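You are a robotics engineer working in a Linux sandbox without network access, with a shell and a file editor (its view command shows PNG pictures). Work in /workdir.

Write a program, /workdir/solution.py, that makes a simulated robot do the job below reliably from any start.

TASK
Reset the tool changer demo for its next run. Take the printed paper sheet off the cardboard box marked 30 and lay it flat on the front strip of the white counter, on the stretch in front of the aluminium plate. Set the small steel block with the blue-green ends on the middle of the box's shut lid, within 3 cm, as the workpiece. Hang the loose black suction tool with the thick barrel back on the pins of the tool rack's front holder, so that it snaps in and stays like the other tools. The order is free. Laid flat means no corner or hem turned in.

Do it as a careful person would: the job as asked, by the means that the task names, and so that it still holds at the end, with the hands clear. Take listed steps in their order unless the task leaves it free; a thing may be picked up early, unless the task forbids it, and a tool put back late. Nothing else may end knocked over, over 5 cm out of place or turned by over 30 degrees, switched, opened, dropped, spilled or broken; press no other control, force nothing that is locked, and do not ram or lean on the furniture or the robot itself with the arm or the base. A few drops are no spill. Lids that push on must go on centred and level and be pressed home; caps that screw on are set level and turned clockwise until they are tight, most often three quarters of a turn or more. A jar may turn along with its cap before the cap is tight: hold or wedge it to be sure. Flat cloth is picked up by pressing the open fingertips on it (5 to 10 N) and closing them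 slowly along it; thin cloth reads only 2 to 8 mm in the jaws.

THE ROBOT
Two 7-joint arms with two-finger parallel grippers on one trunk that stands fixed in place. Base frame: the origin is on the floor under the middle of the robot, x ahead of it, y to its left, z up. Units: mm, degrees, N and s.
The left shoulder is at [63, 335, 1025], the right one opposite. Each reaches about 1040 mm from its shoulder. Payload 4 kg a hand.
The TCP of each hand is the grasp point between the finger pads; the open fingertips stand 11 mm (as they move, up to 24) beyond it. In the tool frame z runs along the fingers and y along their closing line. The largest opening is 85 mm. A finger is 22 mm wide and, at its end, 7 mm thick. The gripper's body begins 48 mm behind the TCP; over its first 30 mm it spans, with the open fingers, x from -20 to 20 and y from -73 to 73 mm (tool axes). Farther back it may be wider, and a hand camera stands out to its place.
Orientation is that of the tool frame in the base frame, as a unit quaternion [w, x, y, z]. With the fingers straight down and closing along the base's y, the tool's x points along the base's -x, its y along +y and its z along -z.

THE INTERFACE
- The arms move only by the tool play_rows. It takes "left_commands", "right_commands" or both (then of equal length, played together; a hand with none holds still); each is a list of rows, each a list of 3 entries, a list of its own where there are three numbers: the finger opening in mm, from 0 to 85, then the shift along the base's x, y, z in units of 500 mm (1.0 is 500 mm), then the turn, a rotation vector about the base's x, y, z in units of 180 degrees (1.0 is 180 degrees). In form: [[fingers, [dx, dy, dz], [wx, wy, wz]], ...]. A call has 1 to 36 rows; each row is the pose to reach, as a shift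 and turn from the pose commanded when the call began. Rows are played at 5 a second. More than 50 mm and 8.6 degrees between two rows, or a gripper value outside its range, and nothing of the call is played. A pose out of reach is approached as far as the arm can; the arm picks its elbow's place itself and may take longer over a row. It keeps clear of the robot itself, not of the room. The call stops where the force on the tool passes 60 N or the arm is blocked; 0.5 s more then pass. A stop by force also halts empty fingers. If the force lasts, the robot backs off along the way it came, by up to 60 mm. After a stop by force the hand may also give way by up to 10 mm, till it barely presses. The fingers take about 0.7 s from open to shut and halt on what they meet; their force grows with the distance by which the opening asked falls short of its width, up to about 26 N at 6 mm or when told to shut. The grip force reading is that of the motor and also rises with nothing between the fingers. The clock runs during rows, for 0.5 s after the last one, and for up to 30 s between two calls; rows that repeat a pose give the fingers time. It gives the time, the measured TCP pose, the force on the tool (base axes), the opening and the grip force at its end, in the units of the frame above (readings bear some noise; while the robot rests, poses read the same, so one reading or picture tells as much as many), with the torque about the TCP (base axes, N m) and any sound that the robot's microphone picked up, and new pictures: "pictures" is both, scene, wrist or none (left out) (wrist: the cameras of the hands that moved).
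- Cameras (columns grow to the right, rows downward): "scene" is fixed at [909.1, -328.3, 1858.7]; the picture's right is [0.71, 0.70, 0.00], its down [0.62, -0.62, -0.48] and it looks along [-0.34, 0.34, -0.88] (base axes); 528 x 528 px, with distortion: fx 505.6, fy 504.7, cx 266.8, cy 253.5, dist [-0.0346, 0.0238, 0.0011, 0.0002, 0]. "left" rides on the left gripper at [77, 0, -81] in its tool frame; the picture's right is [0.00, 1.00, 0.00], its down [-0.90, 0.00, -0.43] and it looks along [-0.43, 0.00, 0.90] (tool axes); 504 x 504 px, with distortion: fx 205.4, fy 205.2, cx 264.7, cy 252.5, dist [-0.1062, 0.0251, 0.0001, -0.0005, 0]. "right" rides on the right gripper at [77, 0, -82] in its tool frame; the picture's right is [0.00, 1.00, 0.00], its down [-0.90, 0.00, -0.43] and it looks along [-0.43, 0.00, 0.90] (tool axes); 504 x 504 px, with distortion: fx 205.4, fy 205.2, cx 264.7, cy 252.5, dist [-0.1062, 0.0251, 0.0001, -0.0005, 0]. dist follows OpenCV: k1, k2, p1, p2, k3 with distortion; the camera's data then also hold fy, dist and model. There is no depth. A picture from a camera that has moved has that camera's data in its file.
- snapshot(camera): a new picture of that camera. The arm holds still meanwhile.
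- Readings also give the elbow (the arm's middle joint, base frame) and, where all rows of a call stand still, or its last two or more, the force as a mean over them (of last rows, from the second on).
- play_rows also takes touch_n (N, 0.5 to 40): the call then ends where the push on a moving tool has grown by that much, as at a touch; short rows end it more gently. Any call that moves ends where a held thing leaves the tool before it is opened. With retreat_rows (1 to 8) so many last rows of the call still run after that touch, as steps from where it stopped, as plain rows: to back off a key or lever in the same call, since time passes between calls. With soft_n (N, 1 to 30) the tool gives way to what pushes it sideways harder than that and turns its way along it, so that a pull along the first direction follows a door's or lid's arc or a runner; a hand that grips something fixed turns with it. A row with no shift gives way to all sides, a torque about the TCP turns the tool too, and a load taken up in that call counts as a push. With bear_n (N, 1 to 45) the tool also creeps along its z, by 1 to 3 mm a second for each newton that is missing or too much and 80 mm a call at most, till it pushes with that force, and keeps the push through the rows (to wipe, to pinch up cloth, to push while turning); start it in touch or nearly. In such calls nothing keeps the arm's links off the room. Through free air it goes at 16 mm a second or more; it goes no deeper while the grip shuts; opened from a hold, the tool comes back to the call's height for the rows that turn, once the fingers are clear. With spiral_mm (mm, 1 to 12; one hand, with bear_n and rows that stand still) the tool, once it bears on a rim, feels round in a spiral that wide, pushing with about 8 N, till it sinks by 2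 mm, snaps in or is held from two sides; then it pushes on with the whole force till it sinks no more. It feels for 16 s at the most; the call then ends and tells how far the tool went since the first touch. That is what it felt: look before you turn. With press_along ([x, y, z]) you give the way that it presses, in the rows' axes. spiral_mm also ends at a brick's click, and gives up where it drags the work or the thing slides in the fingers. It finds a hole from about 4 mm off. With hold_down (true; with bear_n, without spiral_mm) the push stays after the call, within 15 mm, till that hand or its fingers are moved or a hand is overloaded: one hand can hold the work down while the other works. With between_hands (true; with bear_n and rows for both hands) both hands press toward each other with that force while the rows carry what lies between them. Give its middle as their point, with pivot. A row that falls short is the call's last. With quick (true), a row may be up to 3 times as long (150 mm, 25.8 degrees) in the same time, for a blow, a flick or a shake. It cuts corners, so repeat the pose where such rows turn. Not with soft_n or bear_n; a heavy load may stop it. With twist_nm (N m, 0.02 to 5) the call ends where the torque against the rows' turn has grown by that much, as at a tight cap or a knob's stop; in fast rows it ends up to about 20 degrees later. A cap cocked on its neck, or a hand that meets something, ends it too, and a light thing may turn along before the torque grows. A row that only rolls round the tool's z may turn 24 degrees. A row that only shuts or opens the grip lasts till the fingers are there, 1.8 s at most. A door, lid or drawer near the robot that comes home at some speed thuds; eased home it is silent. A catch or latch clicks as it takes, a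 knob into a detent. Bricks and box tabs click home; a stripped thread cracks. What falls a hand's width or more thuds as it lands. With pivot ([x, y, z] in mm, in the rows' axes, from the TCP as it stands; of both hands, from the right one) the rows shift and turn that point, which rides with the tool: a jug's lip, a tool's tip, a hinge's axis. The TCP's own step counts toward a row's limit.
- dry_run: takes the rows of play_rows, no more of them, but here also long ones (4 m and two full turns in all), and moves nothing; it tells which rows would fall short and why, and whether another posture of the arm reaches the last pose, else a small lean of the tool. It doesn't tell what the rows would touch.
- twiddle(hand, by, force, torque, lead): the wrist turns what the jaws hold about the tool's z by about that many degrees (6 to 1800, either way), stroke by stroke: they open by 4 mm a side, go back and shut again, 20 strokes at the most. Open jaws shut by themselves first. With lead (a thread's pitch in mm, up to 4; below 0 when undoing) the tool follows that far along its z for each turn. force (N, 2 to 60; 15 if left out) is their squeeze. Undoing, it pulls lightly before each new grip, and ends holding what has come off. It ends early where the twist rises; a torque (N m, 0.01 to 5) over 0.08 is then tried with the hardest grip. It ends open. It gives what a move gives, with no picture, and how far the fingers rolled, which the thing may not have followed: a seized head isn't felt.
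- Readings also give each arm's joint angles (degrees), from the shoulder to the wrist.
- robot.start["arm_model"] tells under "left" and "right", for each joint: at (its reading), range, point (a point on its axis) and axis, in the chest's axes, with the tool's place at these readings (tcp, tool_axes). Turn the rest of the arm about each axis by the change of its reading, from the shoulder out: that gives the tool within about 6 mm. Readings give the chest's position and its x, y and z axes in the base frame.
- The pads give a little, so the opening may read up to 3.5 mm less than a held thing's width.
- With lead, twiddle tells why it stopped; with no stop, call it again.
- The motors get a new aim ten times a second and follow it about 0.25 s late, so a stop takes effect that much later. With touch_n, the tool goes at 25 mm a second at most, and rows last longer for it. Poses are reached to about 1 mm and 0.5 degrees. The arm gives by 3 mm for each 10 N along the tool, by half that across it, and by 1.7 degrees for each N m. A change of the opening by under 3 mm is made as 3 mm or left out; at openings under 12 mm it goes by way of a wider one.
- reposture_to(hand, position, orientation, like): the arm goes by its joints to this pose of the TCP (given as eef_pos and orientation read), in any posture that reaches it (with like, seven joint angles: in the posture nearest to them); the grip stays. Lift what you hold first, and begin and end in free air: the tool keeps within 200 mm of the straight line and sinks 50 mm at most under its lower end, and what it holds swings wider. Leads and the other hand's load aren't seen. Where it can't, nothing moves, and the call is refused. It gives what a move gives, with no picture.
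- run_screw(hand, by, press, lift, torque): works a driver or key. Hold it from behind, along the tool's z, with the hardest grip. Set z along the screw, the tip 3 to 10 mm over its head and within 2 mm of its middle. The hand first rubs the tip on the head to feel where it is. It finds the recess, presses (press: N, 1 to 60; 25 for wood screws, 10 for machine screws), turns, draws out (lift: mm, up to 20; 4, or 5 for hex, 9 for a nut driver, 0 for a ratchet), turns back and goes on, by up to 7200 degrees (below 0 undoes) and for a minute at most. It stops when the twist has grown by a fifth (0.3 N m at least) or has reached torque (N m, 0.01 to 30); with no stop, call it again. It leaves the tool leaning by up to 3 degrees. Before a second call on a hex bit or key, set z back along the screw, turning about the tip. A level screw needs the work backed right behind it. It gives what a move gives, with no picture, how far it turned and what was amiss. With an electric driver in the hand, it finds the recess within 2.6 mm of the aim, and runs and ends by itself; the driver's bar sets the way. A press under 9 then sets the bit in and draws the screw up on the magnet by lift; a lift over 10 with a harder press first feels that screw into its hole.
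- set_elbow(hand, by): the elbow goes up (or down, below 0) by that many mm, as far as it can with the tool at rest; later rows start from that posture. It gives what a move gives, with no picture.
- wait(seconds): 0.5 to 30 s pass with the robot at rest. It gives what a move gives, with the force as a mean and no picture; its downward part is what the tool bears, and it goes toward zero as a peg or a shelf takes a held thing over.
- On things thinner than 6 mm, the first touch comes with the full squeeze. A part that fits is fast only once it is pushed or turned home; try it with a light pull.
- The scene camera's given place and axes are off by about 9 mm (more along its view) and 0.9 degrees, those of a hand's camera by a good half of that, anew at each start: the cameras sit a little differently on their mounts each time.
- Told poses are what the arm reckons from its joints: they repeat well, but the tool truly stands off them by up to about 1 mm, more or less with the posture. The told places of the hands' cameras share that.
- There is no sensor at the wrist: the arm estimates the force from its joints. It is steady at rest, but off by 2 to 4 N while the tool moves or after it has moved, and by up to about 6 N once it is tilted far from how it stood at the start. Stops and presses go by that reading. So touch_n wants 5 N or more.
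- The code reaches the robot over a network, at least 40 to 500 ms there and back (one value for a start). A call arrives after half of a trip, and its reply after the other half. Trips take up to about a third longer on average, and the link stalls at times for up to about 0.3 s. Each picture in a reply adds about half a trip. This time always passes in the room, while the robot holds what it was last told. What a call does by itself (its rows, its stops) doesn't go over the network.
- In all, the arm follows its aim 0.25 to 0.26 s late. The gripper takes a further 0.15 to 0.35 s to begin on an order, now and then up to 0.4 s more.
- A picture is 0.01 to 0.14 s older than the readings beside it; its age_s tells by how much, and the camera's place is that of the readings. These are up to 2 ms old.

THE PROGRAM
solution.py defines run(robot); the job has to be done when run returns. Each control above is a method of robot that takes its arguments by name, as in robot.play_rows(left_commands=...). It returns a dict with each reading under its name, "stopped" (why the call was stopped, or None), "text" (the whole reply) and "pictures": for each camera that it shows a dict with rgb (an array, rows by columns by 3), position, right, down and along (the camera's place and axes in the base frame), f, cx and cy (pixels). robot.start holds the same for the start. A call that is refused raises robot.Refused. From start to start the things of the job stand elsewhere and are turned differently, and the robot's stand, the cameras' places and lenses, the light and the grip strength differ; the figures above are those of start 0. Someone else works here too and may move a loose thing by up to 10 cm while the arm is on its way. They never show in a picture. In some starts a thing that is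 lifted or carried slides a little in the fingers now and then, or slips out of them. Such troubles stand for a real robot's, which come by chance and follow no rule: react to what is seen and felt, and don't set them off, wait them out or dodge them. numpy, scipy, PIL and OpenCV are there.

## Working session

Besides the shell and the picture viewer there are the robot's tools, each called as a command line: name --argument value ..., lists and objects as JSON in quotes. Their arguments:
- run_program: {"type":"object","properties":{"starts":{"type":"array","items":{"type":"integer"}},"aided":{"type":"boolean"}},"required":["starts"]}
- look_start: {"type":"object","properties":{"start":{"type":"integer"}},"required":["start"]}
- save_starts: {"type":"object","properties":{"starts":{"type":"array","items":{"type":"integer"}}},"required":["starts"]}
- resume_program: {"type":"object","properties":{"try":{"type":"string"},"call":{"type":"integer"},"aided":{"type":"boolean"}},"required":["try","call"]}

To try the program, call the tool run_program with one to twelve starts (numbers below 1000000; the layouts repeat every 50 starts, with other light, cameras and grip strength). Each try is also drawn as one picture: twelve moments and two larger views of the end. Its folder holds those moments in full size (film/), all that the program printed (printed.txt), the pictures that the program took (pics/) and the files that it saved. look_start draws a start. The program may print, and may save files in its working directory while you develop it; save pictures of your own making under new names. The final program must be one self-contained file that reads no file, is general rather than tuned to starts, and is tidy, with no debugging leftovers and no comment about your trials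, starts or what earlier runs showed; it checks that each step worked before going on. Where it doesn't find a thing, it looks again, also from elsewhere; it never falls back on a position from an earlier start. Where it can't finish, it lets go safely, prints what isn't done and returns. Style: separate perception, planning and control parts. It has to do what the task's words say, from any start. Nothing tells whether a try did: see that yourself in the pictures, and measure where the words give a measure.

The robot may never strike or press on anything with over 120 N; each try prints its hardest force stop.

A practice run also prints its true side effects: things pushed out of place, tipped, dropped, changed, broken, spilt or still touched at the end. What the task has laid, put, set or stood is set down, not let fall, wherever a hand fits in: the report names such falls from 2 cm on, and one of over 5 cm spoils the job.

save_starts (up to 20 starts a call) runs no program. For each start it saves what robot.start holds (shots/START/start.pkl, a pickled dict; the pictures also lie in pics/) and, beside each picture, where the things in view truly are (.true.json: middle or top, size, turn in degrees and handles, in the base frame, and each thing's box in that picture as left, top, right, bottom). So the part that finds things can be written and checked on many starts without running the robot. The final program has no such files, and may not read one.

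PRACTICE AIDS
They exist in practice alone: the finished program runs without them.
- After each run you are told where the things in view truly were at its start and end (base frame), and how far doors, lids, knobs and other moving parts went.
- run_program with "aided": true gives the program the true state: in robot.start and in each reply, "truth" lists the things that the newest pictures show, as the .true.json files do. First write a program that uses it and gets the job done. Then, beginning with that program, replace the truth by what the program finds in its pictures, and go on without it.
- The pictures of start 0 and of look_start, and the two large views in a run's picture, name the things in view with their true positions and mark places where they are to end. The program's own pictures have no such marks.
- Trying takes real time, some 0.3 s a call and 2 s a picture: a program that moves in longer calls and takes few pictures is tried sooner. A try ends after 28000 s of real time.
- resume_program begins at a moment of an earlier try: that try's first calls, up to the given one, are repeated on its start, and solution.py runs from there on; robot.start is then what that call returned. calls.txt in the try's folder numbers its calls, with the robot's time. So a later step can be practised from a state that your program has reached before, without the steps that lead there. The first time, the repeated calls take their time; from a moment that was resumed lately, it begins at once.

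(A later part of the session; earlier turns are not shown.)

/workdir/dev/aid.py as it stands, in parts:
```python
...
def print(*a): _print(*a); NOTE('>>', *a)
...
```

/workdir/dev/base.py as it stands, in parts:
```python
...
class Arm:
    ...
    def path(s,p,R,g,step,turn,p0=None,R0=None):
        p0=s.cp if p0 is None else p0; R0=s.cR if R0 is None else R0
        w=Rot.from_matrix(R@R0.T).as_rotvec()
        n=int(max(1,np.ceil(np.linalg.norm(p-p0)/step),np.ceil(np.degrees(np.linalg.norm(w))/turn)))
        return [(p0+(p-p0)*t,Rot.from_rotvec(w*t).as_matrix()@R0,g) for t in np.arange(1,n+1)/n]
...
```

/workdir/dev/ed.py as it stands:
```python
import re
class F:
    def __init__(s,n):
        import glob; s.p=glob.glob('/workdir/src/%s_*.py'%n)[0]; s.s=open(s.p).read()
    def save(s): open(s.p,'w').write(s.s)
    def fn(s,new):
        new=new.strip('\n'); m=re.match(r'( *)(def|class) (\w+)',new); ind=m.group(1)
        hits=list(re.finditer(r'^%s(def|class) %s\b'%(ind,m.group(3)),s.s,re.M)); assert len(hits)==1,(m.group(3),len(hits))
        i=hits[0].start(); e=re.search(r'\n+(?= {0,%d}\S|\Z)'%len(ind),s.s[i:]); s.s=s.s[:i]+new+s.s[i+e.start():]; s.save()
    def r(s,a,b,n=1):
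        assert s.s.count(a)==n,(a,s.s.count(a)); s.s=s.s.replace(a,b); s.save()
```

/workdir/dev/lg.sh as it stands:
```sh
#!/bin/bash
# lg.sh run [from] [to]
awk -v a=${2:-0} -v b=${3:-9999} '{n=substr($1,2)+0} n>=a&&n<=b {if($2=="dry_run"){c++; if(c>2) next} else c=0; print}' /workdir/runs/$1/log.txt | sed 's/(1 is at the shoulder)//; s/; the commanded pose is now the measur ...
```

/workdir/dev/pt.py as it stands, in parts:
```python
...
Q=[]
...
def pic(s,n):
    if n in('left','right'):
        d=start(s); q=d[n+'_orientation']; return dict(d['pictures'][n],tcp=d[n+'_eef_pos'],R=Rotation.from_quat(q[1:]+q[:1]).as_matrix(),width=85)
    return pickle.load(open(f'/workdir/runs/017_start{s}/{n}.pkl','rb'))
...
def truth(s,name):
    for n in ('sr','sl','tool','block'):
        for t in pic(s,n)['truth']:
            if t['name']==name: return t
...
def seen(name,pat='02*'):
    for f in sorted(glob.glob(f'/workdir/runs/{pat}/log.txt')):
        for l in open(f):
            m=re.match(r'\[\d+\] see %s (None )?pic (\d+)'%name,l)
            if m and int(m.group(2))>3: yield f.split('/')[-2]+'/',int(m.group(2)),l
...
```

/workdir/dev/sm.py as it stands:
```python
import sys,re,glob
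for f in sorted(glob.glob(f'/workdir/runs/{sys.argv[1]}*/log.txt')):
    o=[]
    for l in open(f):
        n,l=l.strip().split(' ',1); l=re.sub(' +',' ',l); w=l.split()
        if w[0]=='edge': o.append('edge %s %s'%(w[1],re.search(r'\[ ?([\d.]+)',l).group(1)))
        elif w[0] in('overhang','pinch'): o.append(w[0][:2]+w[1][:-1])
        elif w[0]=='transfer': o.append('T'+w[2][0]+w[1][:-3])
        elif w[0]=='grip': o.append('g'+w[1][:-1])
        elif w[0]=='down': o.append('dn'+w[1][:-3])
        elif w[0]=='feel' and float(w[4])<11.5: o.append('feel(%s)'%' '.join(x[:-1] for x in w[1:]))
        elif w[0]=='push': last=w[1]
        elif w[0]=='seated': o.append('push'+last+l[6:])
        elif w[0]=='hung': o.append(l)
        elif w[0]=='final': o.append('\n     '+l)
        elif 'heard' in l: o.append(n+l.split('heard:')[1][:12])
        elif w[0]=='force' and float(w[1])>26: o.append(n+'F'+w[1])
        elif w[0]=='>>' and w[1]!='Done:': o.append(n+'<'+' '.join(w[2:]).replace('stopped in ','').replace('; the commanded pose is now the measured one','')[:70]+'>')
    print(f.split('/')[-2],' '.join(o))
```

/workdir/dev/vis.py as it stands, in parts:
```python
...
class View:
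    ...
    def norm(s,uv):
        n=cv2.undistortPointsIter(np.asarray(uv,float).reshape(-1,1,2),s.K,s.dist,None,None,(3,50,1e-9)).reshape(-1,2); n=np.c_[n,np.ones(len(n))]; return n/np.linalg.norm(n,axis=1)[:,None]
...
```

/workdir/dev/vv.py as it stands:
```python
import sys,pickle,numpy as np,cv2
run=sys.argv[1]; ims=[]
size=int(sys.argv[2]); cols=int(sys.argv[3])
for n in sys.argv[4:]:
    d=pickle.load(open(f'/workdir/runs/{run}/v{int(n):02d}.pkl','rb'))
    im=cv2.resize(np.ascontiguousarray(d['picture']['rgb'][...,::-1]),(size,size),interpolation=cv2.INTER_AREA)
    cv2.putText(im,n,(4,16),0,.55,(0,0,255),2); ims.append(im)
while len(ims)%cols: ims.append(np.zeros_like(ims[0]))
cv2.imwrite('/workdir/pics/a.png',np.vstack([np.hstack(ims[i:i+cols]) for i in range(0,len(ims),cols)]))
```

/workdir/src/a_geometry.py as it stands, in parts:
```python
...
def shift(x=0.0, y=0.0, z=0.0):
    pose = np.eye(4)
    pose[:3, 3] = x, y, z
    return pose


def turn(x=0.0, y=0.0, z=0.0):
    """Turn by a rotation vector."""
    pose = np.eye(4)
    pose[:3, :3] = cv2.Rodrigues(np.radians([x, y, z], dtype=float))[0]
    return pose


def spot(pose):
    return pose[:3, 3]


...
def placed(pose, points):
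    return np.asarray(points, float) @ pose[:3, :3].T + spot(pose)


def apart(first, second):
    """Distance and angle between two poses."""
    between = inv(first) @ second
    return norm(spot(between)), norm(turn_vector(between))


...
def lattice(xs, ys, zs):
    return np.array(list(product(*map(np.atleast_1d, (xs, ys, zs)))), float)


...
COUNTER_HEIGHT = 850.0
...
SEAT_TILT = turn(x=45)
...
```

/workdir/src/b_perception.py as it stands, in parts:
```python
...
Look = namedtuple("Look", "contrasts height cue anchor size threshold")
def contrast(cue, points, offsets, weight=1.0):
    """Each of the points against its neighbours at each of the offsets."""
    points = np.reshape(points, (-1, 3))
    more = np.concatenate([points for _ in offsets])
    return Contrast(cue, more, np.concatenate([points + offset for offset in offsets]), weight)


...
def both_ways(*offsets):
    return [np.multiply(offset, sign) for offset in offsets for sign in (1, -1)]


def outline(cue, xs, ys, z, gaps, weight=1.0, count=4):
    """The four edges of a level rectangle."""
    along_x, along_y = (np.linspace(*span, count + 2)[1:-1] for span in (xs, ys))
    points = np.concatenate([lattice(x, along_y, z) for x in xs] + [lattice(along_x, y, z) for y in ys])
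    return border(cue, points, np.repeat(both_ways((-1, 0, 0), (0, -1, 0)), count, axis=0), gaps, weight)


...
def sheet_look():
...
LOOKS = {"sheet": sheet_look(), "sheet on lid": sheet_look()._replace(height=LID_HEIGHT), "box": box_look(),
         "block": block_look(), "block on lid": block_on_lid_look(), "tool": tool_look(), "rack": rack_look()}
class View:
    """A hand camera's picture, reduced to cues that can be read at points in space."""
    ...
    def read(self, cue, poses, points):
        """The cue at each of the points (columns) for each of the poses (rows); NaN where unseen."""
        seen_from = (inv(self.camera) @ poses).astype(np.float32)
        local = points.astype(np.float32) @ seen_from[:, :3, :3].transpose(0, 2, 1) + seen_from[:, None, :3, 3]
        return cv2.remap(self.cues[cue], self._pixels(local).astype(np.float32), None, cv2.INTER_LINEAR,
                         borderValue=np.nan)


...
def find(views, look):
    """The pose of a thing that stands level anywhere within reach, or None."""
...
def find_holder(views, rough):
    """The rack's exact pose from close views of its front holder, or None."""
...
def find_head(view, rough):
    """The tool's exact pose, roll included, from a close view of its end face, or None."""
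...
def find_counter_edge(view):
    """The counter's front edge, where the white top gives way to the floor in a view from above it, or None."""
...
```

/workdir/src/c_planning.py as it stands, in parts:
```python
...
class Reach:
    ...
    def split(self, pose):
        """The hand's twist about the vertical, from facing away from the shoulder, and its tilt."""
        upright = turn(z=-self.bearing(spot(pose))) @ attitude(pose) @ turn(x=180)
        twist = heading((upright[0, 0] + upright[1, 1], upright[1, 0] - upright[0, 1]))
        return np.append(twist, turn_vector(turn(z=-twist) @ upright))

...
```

```bash
cd /workdir; python3 dev/sm.py 028; for r in runs/028*/; do grep -h ' lag ' $r/log.txt | awk '{n=substr($1,2)+0; if(n!=p+1) printf "\n%s: ", $3; p=n; printf "%.1f/%.0f ", $4,$5}'; done; echo; dev/lg.sh 028_start1016 | grep -E 'sheet|box|Setb' | cut -c1-200
```

```text
028_start1006 edge 0.91 467.4 Tl130 g46.7 dn-3 ov-2.0 ov31.6 pi1.3 Tl12 g46.7 dn-3 Tr-3 g47.2 dn-1 g47.2 feel(2.5 -0.8 2.0 8.0) [207] snap push18 [-0.7 2.3 1.9 -0.1 1.4 0.3] hung [-1.5 3.1 1.5 0.7 1.1 -0.7] hung [-1.8 2.5 1.8 0.7 1. -0.9] 
     final [10. -3. 0.] 852.00 1.00 [ 0. -1. 9.] 0 [ -3. -52. -2.] 45
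028_start1008 edge 0.91 467.5 ov-2.0 ov29.9 pi1.2 Tl17 g46.8 dn-3 Tr-4 g47.2 dn-3 g46.8 feel(2.5 -0.4 1.0 8.3) [167] snap push18 [-0.9 1.3 1.2 -0. 1.1 0.2] hung [-2.1 2.5 1.8 0.6 0.7 -0.8] hung [-1.9 2.5 1.6 0.6 0.7 -0.8] 
     final [10. -1. 0.] 853.00 1.00 [1. 1. 9.] 0 [ -3. -52. -2.] 45
028_start1009 edge 0.91 419.4 ov-2.0 ov31.2 pi1.7 Tr37 g50.1 dn-3 Tr-9 g47.9 dn-3 g46.8 feel( -0.5 -0.4 9.0) [165] snap push18 [-0.1 -0.5 1. -0.2 1. 0.4] hung [-1.5 1.6 1.3 0.7 0.8 -0.2] hung [-1.6 1.6 1.5 0.9 0.9 0. ] 
     final [11. -1. 0.] 852.00 1.00 [1. 1. 9.] 0 [ -2. -52. -2.] 45
028_start1016 edge 0.91 368. [80]<the sheet is nowhere to be seen.> ov-2.0 ov31.2 pi1.0 [191]<the sheet is nowhere to be seen.> Tl7 g46.9 [215]<row 4 (left hand): the held thing left the tool.> [217]<row 3 (left hand): the held thing left the tool.> Tl7 g46.9 dn-3 Tr-10 g47.2 dn1 g46.9 feel(2.5 -0.0 -0.6 9.0) [308] snap push12 [-0.6 0.1 1. -0.4 0.9 0.6] hung [-1.8 1.4 1.2 0.1 0.4 -0.2] [360]<the sheet is nowhere to be seen.> [398]<the sheet is nowhere to be seen.> [445]<the sheet is nowhere to be seen.> hung [-1.9 1.9 1.3 0.4 0.6 -0.5] 
     final [11. 0. 0.] 852.00 1.00 [1. 0. 9.] 0 [ -2. -52. -2.] 45
028_start15 edge 0.89 418.6 ov-2.0 ov31.4 pi1.1 Tl12 g46.7 dn1 Tr-9 g48.1 dn-3 g46.7 feel(2.5 -0.1 0.0 8.1) [164] snap push12 [-0.3 0.2 0.7 0.2 1.2 0.1] hung [-1.6 1.8 1.7 0.8 0.6 -0.6] hung [-1.5 1.6 1.4 0.9 0.4 -0.4] 
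     final [11. 0. 0.] 852.00 1.00 [1. 0. 9.] 0 [ -3. -52. -2.] 45
028_start42 edge 0.91 468.5 Tr118 g46.8 dn-3 ov-2.0 ov31.2 pi1.7 Tl12 g46.8 dn-3 Tr-2 g47.3 dn-1 g46.8 feel( -0.5 0.0 9.3) [221] snap push18 [-0.7 0.3 1.6 -0.1 0.9 1. ] hung [-1.6 1.5 1.3 0.7 0.5 -0.3] hung [-1.7 1.9 1.4 0.7 0.3 -0.3] 
     final [12. 1. 0.] 852.00 1.00 [1. 0. 9.] 0 [ -2. -52. -2.] 45

889.65: 0.1/-0 0.3/-0 -0.6/0 0.2/-1 -0.2/-1 0.1/-1 -0.3/-0 1.4/2 3.4/6 
936.22: 0.6/2 -0.4/1 -0.3/1 0.1/2 1.0/3 1.9/4 
958.17: 0.1/-0 0.3/0 -0.2/0 0.1/0 -0.2/-0 0.3/0 -0.4/0 1.3/2 3.3/4 
894.86: -0.2/-2 -0.3/1 0.0/2 0.0/-1 0.1/-1 -0.2/-2 1.7/3 3.7/8 
936.22: -0.1/1 -0.1/1 -0.3/0 -0.0/1 0.9/3 1.8/4 
957.95: 0.1/-2 -0.1/-2 0.3/-1 0.6/-2 -0.5/-1 0.3/-2 0.1/-2 2.0/0 4.0/3 
894.86: 0.0/-1 0.2/-1 0.0/-2 0.0/-1 0.1/-1 0.2/-1 0.1/-1 2.0/3 3.9/7 
936.22: -0.3/1 -0.4/1 0.7/1 -0.3/1 0.6/2 1.5/4 
957.95: -0.1/-2 -0.5/-2 0.1/-3 0.8/-2 -0.5/-2 0.5/-2 -0.2/-1 1.2/0 3.1/3 
895.24: -0.1/-4 0.1/-4 -0.1/-5 0.3/-4 0.1/-4 0.2/-4 0.1/-4 1.2/-1 3.1/3 
936.22: -0.3/-0 -0.3/-1 0.8/-1 0.4/-1 0.9/0 1.7/2 
957.65: -0.1/-2 -0.2/-1 0.1/-2 -0.1/-2 -0.1/-1 -0.2/-1 0.1/-1 1.2/1 3.2/4 
895.36: 0.2/-2 0.0/-2 0.1/-1 -0.1/-0 0.2/-0 1.7/4 3.2/6 
936.22: -0.2/-2 -0.7/-1 0.5/-1 0.6/0 1.1/2 2.0/3 
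958.17: -0.1/-0 0.1/-2 0.0/-1 0.1/-0 0.0/-1 0.8/-1 2.7/2 
895.33: -0.3/-1 -0.2/-0 0.1/0 -0.0/1 0.1/0 -0.1/-1 -0.1/-2 1.6/2 3.5/7 
887.54: -0.6/1 0.2/-0 -0.4/-0 0.2/1 -0.6/0 -0.1/0 -0.5/-1 1.2/2 3.2/6 
936.22: 0.1/1 -0.2/1 -0.2/1 -0.2/0 0.6/1 1.6/3 
958.17: -0.2/-1 0.3/-1 -0.2/-1 -0.4/-2 0.0/-1 -0.6/-1 -0.3/-1 1.2/0 3.2/3 
894.86: -0.4/-3 -0.2/-3 -0.2/-4 -0.5/-2 -0.2/-2 -0.1/-2 0.6/-2 2.5/2 
[10] see sheet None pic 3 [0.24]
[10] see box None pic 3 [0.24]
[80] >> Setback: the sheet is nowhere to be seen.
[109] see sheet pic 28 [0.29, 0.24, 0.4, 0.37, 0.42, 0.38, 0.37, 0.33, 0.28, 0.19, 0.54, 0.48, 0.27, 0.46, 0.27, 0.24, 0.29, 0.24, 0.36, 0.38, 0.43, 0.36, 0.28, 0.3, 0.32
[109] see box None pic 28 [0.09]
[112] there sheet on lid 0.67 1.33 0.23
[124] see sheet pic 30 [0.59] [712.7 146.6 918. ] yaw 0.86 err [1.7 0.6 0. ] 
[124] see box pic 30 [0.85] [745.9 144.6 918. ] yaw 0.15 err [ 0.9 -0.4 0. ] (-90.0, None)
[191] >> Setback: the sheet is nowhere to be seen.
[196] see sheet pic 42 [0.2, 0.44, 0.22, 0.4, 0.3, 0.25, 0.3, 0.48, 0.27, 0.42, 0.25, 0.51, 0.26, 0.47, 0.27, 0.46, 0.26, 0.19, 0.31, 0.23, 0.24, 0.23, 0.21, 0.56] [515. 
[199] see box pic 43 [0.84] [746.3 144.7 918. ] yaw 0.20 err [ 1.3 -0.3 0. ] (-90.0, None)
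[215] >> Setback: stopped in row 4 (left hand): the held thing left the tool.
[217] >> Setback: stopped in row 3 (left hand): the held thing left the tool.
[220] see box pic 46 [0.84] [746.4 145.2 918. ] yaw 0.26 err [1.4 0.2 0. ] (-90.0, None)
[255] see box pic 49 [0.82] [746.2 145. 918. ] yaw 0.33 err [ 0.2 -0. 0. ] (-90.0, None)
[360] >> Setback: the sheet is nowhere to be seen.
[398] >> Setback: the sheet is nowhere to be seen.
[445] >> Setback: the sheet is nowhere to be seen.
[450] see sheet pic 92 [0.27, 0.45, 0.28, 0.43, 0.29, 0.24, 0.32, 0.48, 0.25, 0.51, 0.26, 0.42, 0.26, 0.28, 0.33, 0.32, 0.31, 0.27, 0.31, 0.25, 0.27, 0.4, 0.3, 0.34, 0.28
[453] see box pic 93 [0.82] [747.1 144.8 918. ] yaw -179.59 err [ 1.1 -0.2 0. ] (-90.0, None)
[462] >> Done: the sheet is laid flat on the counter's front strip
[462] >> Done: the block is set on the middle of the box's lid
```

```bash
cd /workdir; python3 dev/vv.py 028_start1016 504 3 10 28 31 42 43 1
```

```text
(no output)
```

View /workdir/pics/a.png

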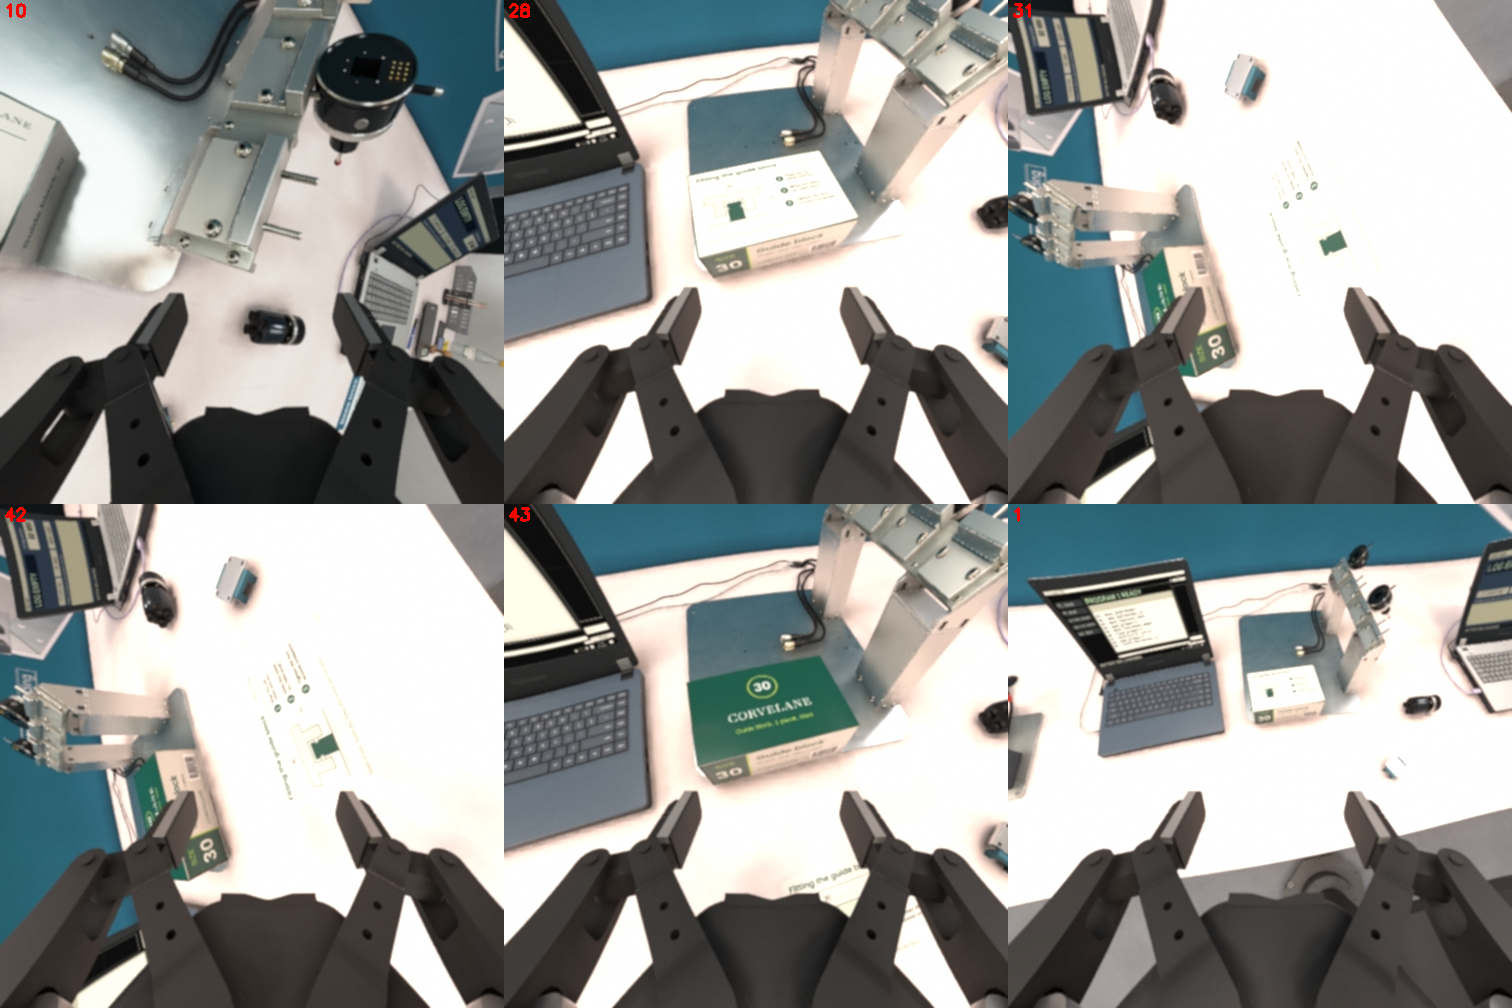

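```bash
cd /workdir; cat > dev/t9.py <<'E'
exec(open('/workdir/dev/pt.py').read())
R=[]
for s in sorted(int(x) for x in os.listdir('/workdir/shots')):
    for side in ('left','right'):
        p=pic(s,side); rgb=p['rgb']; b=rgb.sum(2); g=rgb.mean(2)
        R.append((s,side=='right',np.median(g[b>=np.percentile(b,80)]),np.median(g[440:490,230:290]),np.median(g[140:160,20:480]),(rgb.min(2)>250).mean()))
R=np.array(R); ok=R[:,2]<245; print((R[ok,2]/R[ok,4]).mean(),(R[ok,2]/R[ok,4]).std(),R[:,2].mean(),R[:,2].std()); print(R[np.argsort(-R[:,2]-R[:,5])[:12]])
E
python3 dev/t9.py; nproc
```

```text
2.0780390537573954 0.1459397651887075 229.17857142857142 17.647087565558383
[[1016.      0.    255.     43.67  150.      0.21]
 [1000.      0.    255.     36.67  143.33    0.18]
 [1006.      0.    254.67   37.33  139.67    0.17]
 [  42.      0.    254.67   42.67  143.      0.16]
 [  34.      0.    254.67   37.    131.33    0.15]
 [  44.      1.    254.33   40.67  128.67    0.14]
 [1005.      1.    254.     36.33  132.67    0.14]
 [1015.      1.    254.     35.    129.      0.14]
 [1002.      0.    254.     39.    140.67    0.13]
 [  30.      1.    253.33   35.33  130.      0.11]
 [1014.      1.    253.33   34.67  125.67    0.11]
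 [  13.      1.    253.33   37.    132.67    0.11]]
2
```

```bash
cd /workdir; cat >> dev/pt.py <<'E'
def load(run,n): return pickle.load(open(f'/workdir/runs/{run}v{n:02d}.pkl','rb'))
def exposed(run,n,white=None,blur=0,cast=1):
    d=load(run,n); p=dict(d['picture'])
    if white:
        s=min((load(run,k)['picture'] for k in (0,2)),key=lambda q:abs(q['f']-p['f'])+abs(q['cx']-p['cx'])+0.01*abs(np.median(q['rgb'][440:490,230:290])-np.median(p['rgb'][440:490,230:290])))
        if d['hand'] is not None:
            s=min((load(run,k) for k in (0,2)),key=lambda q:apart(inv(q['hand'])@q['camera'],inv(d['hand'])@d['camera'])[0])['picture']
        else: s=load(run,2)['picture']
        g=white/(2.08*np.median(s['rgb'][140:160,20:480].mean(2)))
        im=p['rgb'].astype(np.float32)
        if blur: im=cv2.GaussianBlur(im,(0,0),blur)
        p['rgb']=np.clip(im*g*cast,0,255).astype(np.uint8)
    v=View(p,d['camera'],d['hand'],d['opening']); v.truth=d['truth']; return v
E
cat > dev/t11.py <<'E'
exec(open('/workdir/dev/pt.py').read())
import sys
for name in sys.argv[1].split(','):
    items=[x for x in seen(name,'02[4-9]*') if 'err' in x[2] and '026_start14' not in x[0]]
    if name=='rack': items=[x for x in items if x[1]==4]
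    if name=='tool': items=[x for x in items if 'roll -0.00 pitch 0.00' in x[2] or 'roll 0.00 pitch 0.00' in x[2]]
    items=items[::max(1,len(items)//int(sys.argv[2]))]
    for white in (None,300,335):
        q=[];bad=[]
        for run,n,l in items:
            c=np.array(re.findall(r'\[([^\]]*)\] yaw',l)[0].split(),float)
            look=LOOKS[name+(' on lid' if name in('sheet','block') and c[2]>900 else '')]
            p=find([exposed(run,n,white)],look._replace(threshold=0))
            e=norm(placed(p,{'tool':(0,-35,0),'block':(0,0,9),'rack':placed(SEAT_TILT,(0,4,-36))}.get(name,(0,0,0)))-c)
            q.append(Q[-1])
            if e>(25 if name=='rack' else 5): bad.append((run[2:-1],n,round(e),round(Q[-1],2)))
        print(name,white,len(q),'thr',look.threshold,np.sort(q)[:6],'med %.2f'%np.median(q),bad[:5],flush=True)
E
(python3 dev/t11.py sheet,box,rack 14 > /tmp/a.txt & python3 dev/t11.py block,tool 24 > /tmp/b.txt; wait); cat /tmp/a.txt /tmp/b.txt
```

```text
sheet None 17 thr 0.48 [0.48 0.53 0.58 0.6  0.64 0.65] med 0.69 []
sheet 300 17 thr 0.48 [0.38 0.39 0.42 0.42 0.49 0.53] med 0.59 [('4_start18', 9, 284, np.float64(0.38))]
sheet 335 17 thr 0.48 [0.32 0.34 0.4  0.4  0.41 0.46] med 0.49 [('4_start18', 9, 284, np.float64(0.4)), ('4_start9', 9, 290, np.float64(0.4))]
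box None 17 thr 0.4 [0.15 0.17 0.18 0.19 0.21 0.31] med 0.63 [('4_start1', 14, 36, np.float64(0.19)), ('4_start9', 11, 42, np.float64(0.15)), ('6_start48', 12, 34, np.float64(0.17)), ('8_start1006', 16, 33, np.float64(0.18)), ('8_start1016', 30, 35, np.float64(0.21))]
box 300 17 thr 0.4 [0.12 0.15 0.17 0.18 0.2  0.22] med 0.71 [('4_start1', 14, 37, np.float64(0.18)), ('4_start9', 11, 45, np.float64(0.12)), ('6_start20', 17, 34, np.float64(0.22)), ('6_start48', 12, 35, np.float64(0.15)), ('8_start1006', 16, 33, np.float64(0.17))]
box 335 17 thr 0.4 [0.12 0.14 0.18 0.18 0.21 0.22] med 0.72 [('4_start1', 14, 37, np.float64(0.18)), ('4_start9', 11, 45, np.float64(0.12)), ('6_start20', 17, 34, np.float64(0.22)), ('6_start48', 12, 36, np.float64(0.14)), ('8_start1006', 16, 33, np.float64(0.18))]
rack None 18 thr 0.56 [0.67 0.67 0.68 0.69 0.7  0.71] med 0.73 []
rack 300 18 thr 0.56 [0.7  0.7  0.71 0.72 0.73 0.74] med 0.76 []
rack 335 18 thr 0.56 [0.72 0.73 0.73 0.74 0.75 0.75] med 0.78 []
block None 32 thr 0.45 [0.66 0.74 0.79 0.79 0.79 0.8 ] med 0.87 []
block 300 32 thr 0.45 [0.65 0.73 0.81 0.82 0.82 0.83] med 0.87 []
block 335 32 thr 0.45 [0.66 0.74 0.83 0.83 0.83 0.83] med 0.88 []
tool None 39 thr 0.5 [0.8  0.81 0.81 0.81 0.82 0.82] med 0.83 []
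tool 300 39 thr 0.5 [0.79 0.79 0.8  0.81 0.81 0.81] med 0.83 []
tool 335 39 thr 0.5 [0.77 0.77 0.78 0.79 0.79 0.8 ] med 0.82 []
```

```bash
cd /workdir; cat > dev/t12.py <<'E'
exec(open('/workdir/dev/pt.py').read())
import sys
items=[x for x in seen('sheet','02[4-9]*') if 'err' in x[2] and '026_start14' not in x[0]][::5]
items+=[('028_start1016/',31,'[515 100 850] yaw'),('024_start18/',9,[x for x in seen('sheet','024_start18')][0][2])]
neg=[x for x in seen('tool','02[68]*') if 'err' in x[2]][::17]+[x for x in seen('rack','02[68]*') if x[1]==4][::4]
def ink(v,k):
    g=v.cues['light']/2.5; h=np.isnan(g); g=np.nan_to_num(g).astype(np.float32)
    if k[0]=='old': return v.cues['dark']
    if k[0]=='lcn':
        m=cv2.GaussianBlur(g,(0,0),k[1]); s=np.sqrt(cv2.GaussianBlur((g-m)**2,(0,0),k[1])); o=k[3]*(m-g)/(s+k[2])
    if k[0]=='log':
        paper=cv2.morphologyEx(g,cv2.MORPH_CLOSE,np.ones((k[1],k[1]))); o=k[3]*np.log((paper-g)/(paper+0.3)+k[2])
    o[h]=np.nan; return o
for k in eval(sys.argv[1]):
    for white in (None,335):
        q=[];bad=[]
        for run,n,l in items:
            c=np.array(re.findall(r'\[([^\]]*)\] yaw',l)[0].split(),float)
            look=LOOKS['sheet'+(' on lid' if c[2]>900 else '')]
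            v=exposed(run,n,white); v.cues['dark']=ink(v,k)
            p=find([v],look._replace(threshold=0)); e=norm(spot(p)-c); q.append(Q[-1])
            if e>5: bad.append((run[2:-1],n,round(e),'%.2f'%Q[-1]))
        print(k,white,len(q),np.sort(q)[:5],'med %.2f'%np.median(q),bad[:5],flush=True)
    q=[]
    for run,n,l in neg+items[::3]:
        v=exposed(run,n); v.cues['dark']=ink(v,k)
        for nm in ('sheet','sheet on lid'):
            p=find([v],LOOKS[nm]._replace(threshold=0)); t=[t['centre'] for t in v.truth.values() if t['name']=='printed paper sheet']
            if not t or norm(spot(p)-t[0])>20: q.append(Q[-1])
    print('   false',np.sort(q)[-6:],flush=True)
E
export OMP_NUM_THREADS=1; (python3 dev/t12.py "[('old',),('log',41,0.05,1)]" > /tmp/a.txt & python3 dev/t12.py "[('log',41,0.02,0.7),('lcn',8,0.02,0.6)]" > /tmp/b.txt; wait); cat /tmp/a.txt /tmp/b.txt
```

```text
('old',) None 19 [0.44 0.48 0.53 0.53 0.58] med 0.66 []
('old',) 335 19 [0.32 0.34 0.36 0.4  0.4 ] med 0.47 [('4_start18', 9, 284, '0.40'), ('4_start9', 9, 290, '0.40'), ('4_start18', 9, 284, '0.40')]
   false [0.34 0.34 0.42 0.44 0.45 0.47]
('log', 41, 0.05, 1) None 19 [0.71 0.75 0.79 0.79 0.81] med 0.84 []
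('log', 41, 0.05, 1) 335 19 [0.31 0.31 0.46 0.49 0.49] med 0.72 [('4_start18', 9, 285, '0.31'), ('4_start18', 9, 285, '0.31')]
   false [0.38 0.41 0.41 0.41 0.42 0.45]
('log', 41, 0.02, 0.7) None 19 [0.76 0.78 0.79 0.79 0.81] med 0.83 []
('log', 41, 0.02, 0.7) 335 19 [0.36 0.36 0.49 0.51 0.52] med 0.77 [('4_start18', 9, 57, '0.36'), ('4_start18', 9, 57, '0.36')]
   false [0.4  0.4  0.41 0.42 0.42 0.45]
('lcn', 8, 0.02, 0.6) None 19 [0.62 0.63 0.63 0.67 0.67] med 0.75 []
('lcn', 8, 0.02, 0.6) 335 19 [0.29 0.29 0.42 0.42 0.44] med 0.59 [('4_start18', 9, 77, '0.29'), ('4_start18', 9, 77, '0.29')]
   false [0.36 0.37 0.39 0.43 0.44 0.46]
```

```bash
cd /workdir; cat > dev/e6.py <<'E'
import sys; sys.path.insert(0,'/workdir/dev')
from ed import F
f=F('b')
f.fn('''def sheet_look():
    """The print: the green block in the drawing, three numbered dots, the title and the steps' text."""
    return Look([
        outline("ink", (-22.5, 1), (29.5, 45.5), 0, (1.5, 4)),
        contrast("green", lattice((-18, -11, -4), (34, 41), 0), [(0, -42, 0)], 0.5),
        contrast("ink", lattice((-16, 2.5, 20.5), (-22.5, -17.5), 0), both_ways((7, 0, 0)) + [(0, 9, 0)]),
        contrast("ink", lattice(42.5, np.linspace(-21, 71, 12), 0), both_ways((6, 0, 0))),
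        contrast("ink", lattice((-19, -13, -0.5, 5, 17.5, 23), (-34, -46, -58), 0), [(0, 38, 0)], 0.3),
    ], COUNTER_HEIGHT, "green", (-11, 37.5, 0), 8, 0.55)
''')
f.r('''        grey = (red + green + blue) / 3
''','''        grey = (red + green + blue) / 3
        paper = cv2.morphologyEx(grey, cv2.MORPH_CLOSE, np.ones((41, 41)))
''')
f.r('''            "black":''','''            "ink": 0.7 * np.log((paper - grey) / (paper + 0.3) + 0.02),
            "black":''')
E
python3 dev/e6.py; cat > dev/t13.py <<'E'
exec(open('/workdir/dev/pt.py').read())
import sys
runs=[r.split('/')[-2]+'/' for r in sorted(glob.glob('/workdir/runs/02[468]*/')) if '026_start14' not in r]
if sys.argv[1]=='a':
  for r in runs:
    V=[exposed(r,n) for n in range(4)]; o=[]
    for nm,t in (('sheet on lid','printed paper sheet'),('block','small sample block'),('tool','suction tool')):
        p=find(V,LOOKS[nm]._replace(threshold=0)); T={**V[1].truth,**V[3].truth}[t]['centre']
        o.append('%s %.2f %d'%(nm[:5],Q[-1],norm((placed(p,(0,-35*(nm=='tool'),0))-T)[:2])))
    print(r,*o,flush=True)
else:
  for white,blur in ((335,0),(165,0.8)):
    H=[];E=[]
    for r in runs[::2]:
        rough=find([exposed(r,4)],LOOKS['rack']); a=find_holder([exposed(r,n) for n in (5,6,7)],rough); b=find_holder([exposed(r,5,white,blur)],rough); q=Q[-1]
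        if a is None or b is None: print(r,'none',a is None,q); continue
        b=find_holder([exposed(r,n,white,blur) for n in (5,6,7)],b); H.append((q,Q[-1],*apart(a,b)))
        a=find_counter_edge(exposed(r,8)); b=find_counter_edge(exposed(r,8,white,blur)); E.append((Q[-1],*apart(a,b)))
    print(white,'holder',np.min(H,0),np.max(H,0),'edge',np.min(E,0),np.max(E,0),flush=True)
    items=[x for x in seen('tool','02[68]*') if 'err' in x[2] and 'pitch 0.00' not in x[2]][::7]; H=[]
    for r,n,l in items:
        c=np.array(re.findall(r'\[([^\]]*)\] yaw',l)[0].split(),float); y,ro,pi=map(float,re.search(r'yaw (\S+) roll (\S+) pitch (\S+)',l).groups())
        g=shift(*c)@turn(z=y)@turn(x=pi)@turn(y=ro)@shift(y=35)
        a=find_head(exposed(r,n),g); b=find_head(exposed(r,n,white,blur),g@shift(2,-2,1))
        H.append((Q[-1],*(apart(a,b) if b is not None else (99,99))))
    print(white,'head',len(H),np.sort(H,0)[:3,0],np.sort(H,0)[-3:,1:].T,flush=True)
E
export OMP_NUM_THREADS=1; (python3 dev/t13.py a > /tmp/a.txt & python3 dev/t13.py b > /tmp/b.txt 2>&1; wait); cat /tmp/a.txt /tmp/b.txt
```

```text
024_start1/ sheet 0.60 1 block 0.63 1 tool 0.60 0
024_start18/ sheet 0.52 0 block 0.57 2 tool 0.58 0
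024_start21/ sheet 0.57 1 block 0.51 275 tool 0.59 1
024_start27/ sheet 0.61 2 block 0.74 0 tool 0.60 1
Traceback (most recent call last):
  File "/workdir/dev/t13.py", line 18, in <module>
    a=find_counter_edge(exposed(r,8)); b=find_counter_edge(exposed(r,8,white,blur)); E.append((Q[-1],*apart(a,b)))
  File "<string>", line 450, in find_counter_edge
NameError: name 'VEC' is not defined. Did you mean: 'vec'?Traceback (most recent call last):
  File "/workdir/dev/t13.py", line 8, in <module>
    p=find(V,LOOKS[nm]._replace(threshold=0)); T={**V[1].truth,**V[3].truth}[t]['centre']
                                                 ~~~~~~~~~~~~~~~~~~~~~~~~~~~^^^
KeyError: 'suction tool'
```

```bash
cd /workdir; echo 'VEC=vec' >> dev/pt.py; sed -i 's/02\[468\]/02[68]/; s/T={\*\*V\[1\].truth,\*\*V\[3\].truth}\[t\]\[.centre.\]/T={**V[1].truth,**V[3].truth}.get(t,{}).get("centre",0)/' dev/t13.py; export OMP_NUM_THREADS=1; (python3 dev/t13.py a > /tmp/a.txt & python3 dev/t13.py b > /tmp/b.txt 2>&1; wait); cat /tmp/a.txt /tmp/b.txt
```

```text
026_start13/ sheet 0.64 0 block 0.60 2 tool 0.56 1
026_start20/ sheet 0.59 0 block 0.59 1 tool 0.53 800
026_start28/ sheet 0.65 2 block 0.70 3 tool 0.58 2
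026_start34/ sheet 0.56 2 block 0.56 1 tool 0.56 815
026_start48/ sheet 0.66 2 block 0.65 1 tool 0.59 1
026_start59/ sheet 0.67 1 block 0.58 1 tool 0.58 1
026_start9/ sheet 0.53 1 block 0.54 3 tool 0.55 0
028_start1006/ sheet 0.32 51 block 0.51 4 tool 0.50 811
028_start1008/ sheet 0.60 3 block 0.67 2 tool 0.57 812
028_start1009/ sheet 0.58 2 block 0.48 0 tool 0.57 0
028_start1016/ sheet 0.31 2 block 0.52 443 tool 0.57 1
028_start15/ sheet 0.61 1 block 0.69 1 tool 0.57 0
028_start42/ sheet 0.43 0 block 0.63 2 tool 0.54 814
Traceback (most recent call last):
  File "/workdir/dev/t13.py", line 15, in <module>
    rough=find([exposed(r,4)],LOOKS['rack']); a=find_holder([exposed(r,n) for n in (5,6,7)],rough); b=find_holder([exposed(r,5,white,blur)],rough); q=Q[-1]
                                                ~~~~~~~~~~~^^^^^^^^^^^^^^^^^^^^^^^^^^^^^^^^^^^^^^^
  File "<string>", line 415, in find_holder
ValueError: matmul: Input operand 0 does not have enough dimensions (has 0, gufunc core with signature (n?,k),(k,m?)->(n?,m?) requires 1)
```

```bash
cd /workdir; grep -h -m2 'see rack' runs/02[68]*/log.txt | cut -c1-150; sed -i "s/if '026_start14' not in r/if '026_start14' not in r and '1016' not in r and '1006' not in r/" dev/t13.py;  python3 dev/t13.py b
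```

```text
[10] see rack pic 3 [-0.06, -0.05, 0.43] [ 833.7 -130.4 1028. ] yaw -11.11 err [10.7  9.6 -0. ] (87.0, 45)
[15] see rack pic 4 [0.76] [ 811.  -151.4 1028. ] yaw 6.04 err [-12.  -11.4  -0. ] (87.0, 45)
[10] see rack pic 3 [1.28, -0.18, 0.3] [ 773.1  -88.9 1028. ] yaw -3.40 err [ 0.1  1.1 -0. ] (87.0, 45)
[15] see rack pic 4 [0.72] [ 762.9  -99.3 1028. ] yaw 4.70 err [-10.1  -9.3  -0. ] (87.0, 45)
[10] see rack pic 3 [-0.19, 0.03, 0.53] [ 880.6  -34.7 1028. ] yaw -8.81 err [ 7.6  5.3 -0. ] (87.0, 45)
[15] see rack pic 4 [0.79] [ 861.7  -53.5 1028. ] yaw 6.39 err [-11.3 -13.5  -0. ] (87.0, 45)
[10] see rack pic 3 [-0.04, -0.03, 0.49] [ 807.4  -52.7 1028. ] yaw 7.74 err [-15.6 -12.7  -0. ] (87.0, 45)
[15] see rack pic 4 [0.68] [ 809.9  -51.1 1028. ] yaw 6.28 err [-13.1 -11.1  -0. ] (87.0, 45)
[10] see rack pic 3 [0.05, -0.06, 0.45] [ 887.9  -77.7 1028. ] yaw -12.37 err [14.9 12.3 -0. ] (87.0, 45)
[15] see rack pic 4 [0.79] [ 865.4  -99.5 1028. ] yaw 4.55 err [-7.6 -9.5 -0. ] (87.0, 45)
[10] see rack pic 3 [-0.18, 0.08, 0.51] [ 827.7  -33.8 1028. ] yaw -6.73 err [ 4.7  6.2 -0. ] (87.0, 45)
[15] see rack pic 4 [0.77] [ 807.7  -54.  1028. ] yaw 8.43 err [-15.3 -14.   -0. ] (87.0, 45)
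[10] see rack pic 3 [0.03, -0.1, 0.48] [ 811.9 -101.8 1028. ] yaw 5.72 err [-11.1 -11.8  -0. ] (87.0, 45)
[15] see rack pic 4 [0.67] [ 818.8  -93.9 1028. ] yaw 0.27 err [-4.2 -3.9 -0. ] (87.0, 45)
[10] see rack pic 3 [-0.02, -0.04, 0.48] [ 831.2  -81.6 1028. ] yaw -8.65 err [ 8.2  8.4 -0. ] (87.0, 45)
[15] see rack pic 4 [0.73] [ 810.4 -100.3 1028. ] yaw 6.26 err [-12.6 -10.3  -0. ] (87.0, 45)
[10] see rack pic 3 [0.39, -0.01, 0.57, 0.02, 0.39] [ 882.2  -76.7 1028. ] yaw -13.36 err [ 9.2 13.3 -0. ] (87.0, 45)
[15] see rack pic 4 [0.72] [ 860.8 -103.4 1028. ] yaw 5.68 err [-12.2 -13.4  -0. ] (87.0, 45)
[10] see rack pic 3 [0.58, -0.07, 0.5, 0.0, 0.47] [ 876.4  -80.  1028. ] yaw -9.23 err [ 3.4 10.  -0. ] (87.0, 45)
[15] see rack pic 4 [0.75] [ 857.9  -99.  1028. ] yaw 5.46 err [-15.1  -9.   -0. ] (87.0, 45)
[10] see rack pic 3 [0.42, -0.01, 0.5, -0.08, 0.5] [ 832.   -82.1 1028. ] yaw -8.83 err [ 9.   7.9 -0. ] (87.0, 45)
[15] see rack pic 4 [0.76] [ 812.3 -101.1 1028. ] yaw 5.83 err [-10.7 -11.1  -0. ] (87.0, 45)
[10] see rack pic 3 [0.56, -0.39, 0.54, -0.2, 0.41] [ 898.1  506.9 1028. ] yaw -152.94 err [125.1 546.9  -0. ] (87.0, 45)
[29] see rack pic 8 [0.45, 0.43, 0.37, 0.59, 0.64] [ 768.6  -40.2 1028. ] yaw -1.58 err [-4.4 -0.2 -0. ] (87.0, 45)
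[10] see rack pic 3 [0.39, 0.03, 0.53, 0.01, 0.56] [ 813.5 -146.4 1028. ] yaw 2.47 err [-9.5 -6.4 -0. ] (87.0, 45)
[15] see rack pic 4 [0.75] [ 825.9 -135.9 1028. ] yaw -5.78 err [ 2.9  4.1 -0. ] (87.0, 45)
[10] see rack pic 3 [0.44, -0.09, 0.47, -0.13, 0.46] [ 858.8 -103.  1028. ] yaw 7.54 err [-14.2 -13.   -0. ] (87.0, 45)
[15] see rack pic 4 [0.72] [ 867.8  -93.3 1028. ] yaw 0.85 err [-5.2 -3.3 -0. ] (87.0, 45)
335 holder [0.69 0.65 0.03 0.  ] [0.76 0.74 0.16 0.02] edge [0.65 0.86 0.03] [0.74 1.6  0.19]
335 head 17 [0.55 0.56 0.58] [[0.32 0.33 0.42]
 [0.63 0.71 0.83]]
165 holder [0.65 0.66 0.06 0.01] [0.67 0.71 0.24 0.18] edge [0.66 0.09 0.02] [0.71 0.21 0.06]
165 head 17 [0.44 0.44 0.46] [[0.35 0.35 0.47]
 [0.71 0.75 0.81]]
```

```bash
cd /workdir; grep -l 'left the tool' runs/*/printed.txt runs/*/log.txt 2>/dev/null | cut -d/ -f2 | sort -u | tr '\n' ' '; echo; for r in $(grep -l 'left the tool' runs/*/log.txt | cut -d/ -f2); do python3 dev/sm.py $r/ | sed 's/hung \[[^]]*\]//g; s/the held thing left the tool/SLIP/g' | head -1 | cut -c1-420; done; grep -h 'in hand' runs/02[4-9]*/log.txt | sed 's/.*hand \[//; s/\]//' | awk '{m=0; for(i=1;i<=3;i++) m+=$i*$i; r=0; for(i=4;i<=6;i++) r+=$i*$i; print sqrt(m), sqrt(r)}' | sort -k2 -n | tail -5
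```

```text
019_start37 020_start4 023_start32 024_start9 026_start14 028_start1016 
0.678233 4.14126
0.806226 4.15452
0.748331 4.61519
1.2083 4.76025
1.1 5.65774
```

```bash
cd /workdir; for r in 019_start37 020_start4 023_start32 024_start9; do echo $r; grep -E 'transfer|grip|pinch|play_rows.*left the|Done|Not done' runs/$r/log.txt | awk '{printf "%s %s %s %s; ", $1,$2,$3,($2=="play_rows"?$6 $7:$4)}' | cut -c1-700; echo; done
```

```text
019_start37
[51] pinch 1.30 ; [71] play_rows stopped 4(left; [83] transfer 12.50 right; [88] grip 46.80 ; 

020_start4
[40] pinch 1.70 ; [63] transfer 22.50 left; [77] transfer 25.50 right; [82] grip 46.80 ; [84] play_rows stopped 17(right; [96] transfer 12.50 left; [103] grip 46.80 ; [105] play_rows stopped 5(left; [115] transfer 12.50 left; [122] grip 46.80 ; [155] transfer 0.57 right; [160] grip 48.00 ; [188] grip 46.80 ; [228] >> Done: the; [228] >> Done: the; [228] >> Done: the; 

023_start32
[49] pinch 1.20 ; [72] transfer 17.50 left; [86] transfer 17.50 left; [93] grip 46.80 ; [94] play_rows stopped 4(left; [98] play_rows stopped 3(left; [108] transfer 17.50 left; [115] grip 46.80 ; [148] transfer -5.00 right; [153] grip 47.20 ; [181] grip 46.80 ; [224] >> Done: the; [224] >> Done: the; [224] >> Done: the; 

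024_start9
[63] pinch 1.70 ; [97] transfer 37.50 right; [102] grip 50.00 ; [104] play_rows stopped 5(right; [117] transfer 37.50 right; [122] grip 50.00 ; [124] play_rows stopped 5(right; [137] transfer 151.04 right; [142] grip 50.00 ; [144] play_rows stopped 5(right; [159] transfer 17.50 right; [164] grip 46.80 ; [196] transfer 17.50 right; [201] grip 46.80 ; [231] transfer 17.50 right; [236] grip 46.80 ; [268] transfer 17.50 right; [273] grip 46.80 ; [303] transfer 17.50 right; [308] grip 46.80 ; [340] transfer 17.50 right; [345] grip 46.80 ; [374] transfer 17.50 right; [379] grip 46.80 ; [411] transfer 17.50 right; [416] grip 46.80 ; [447] transfer 17.50 right; [452] grip 46.80 ; [478] transfer -10.
```

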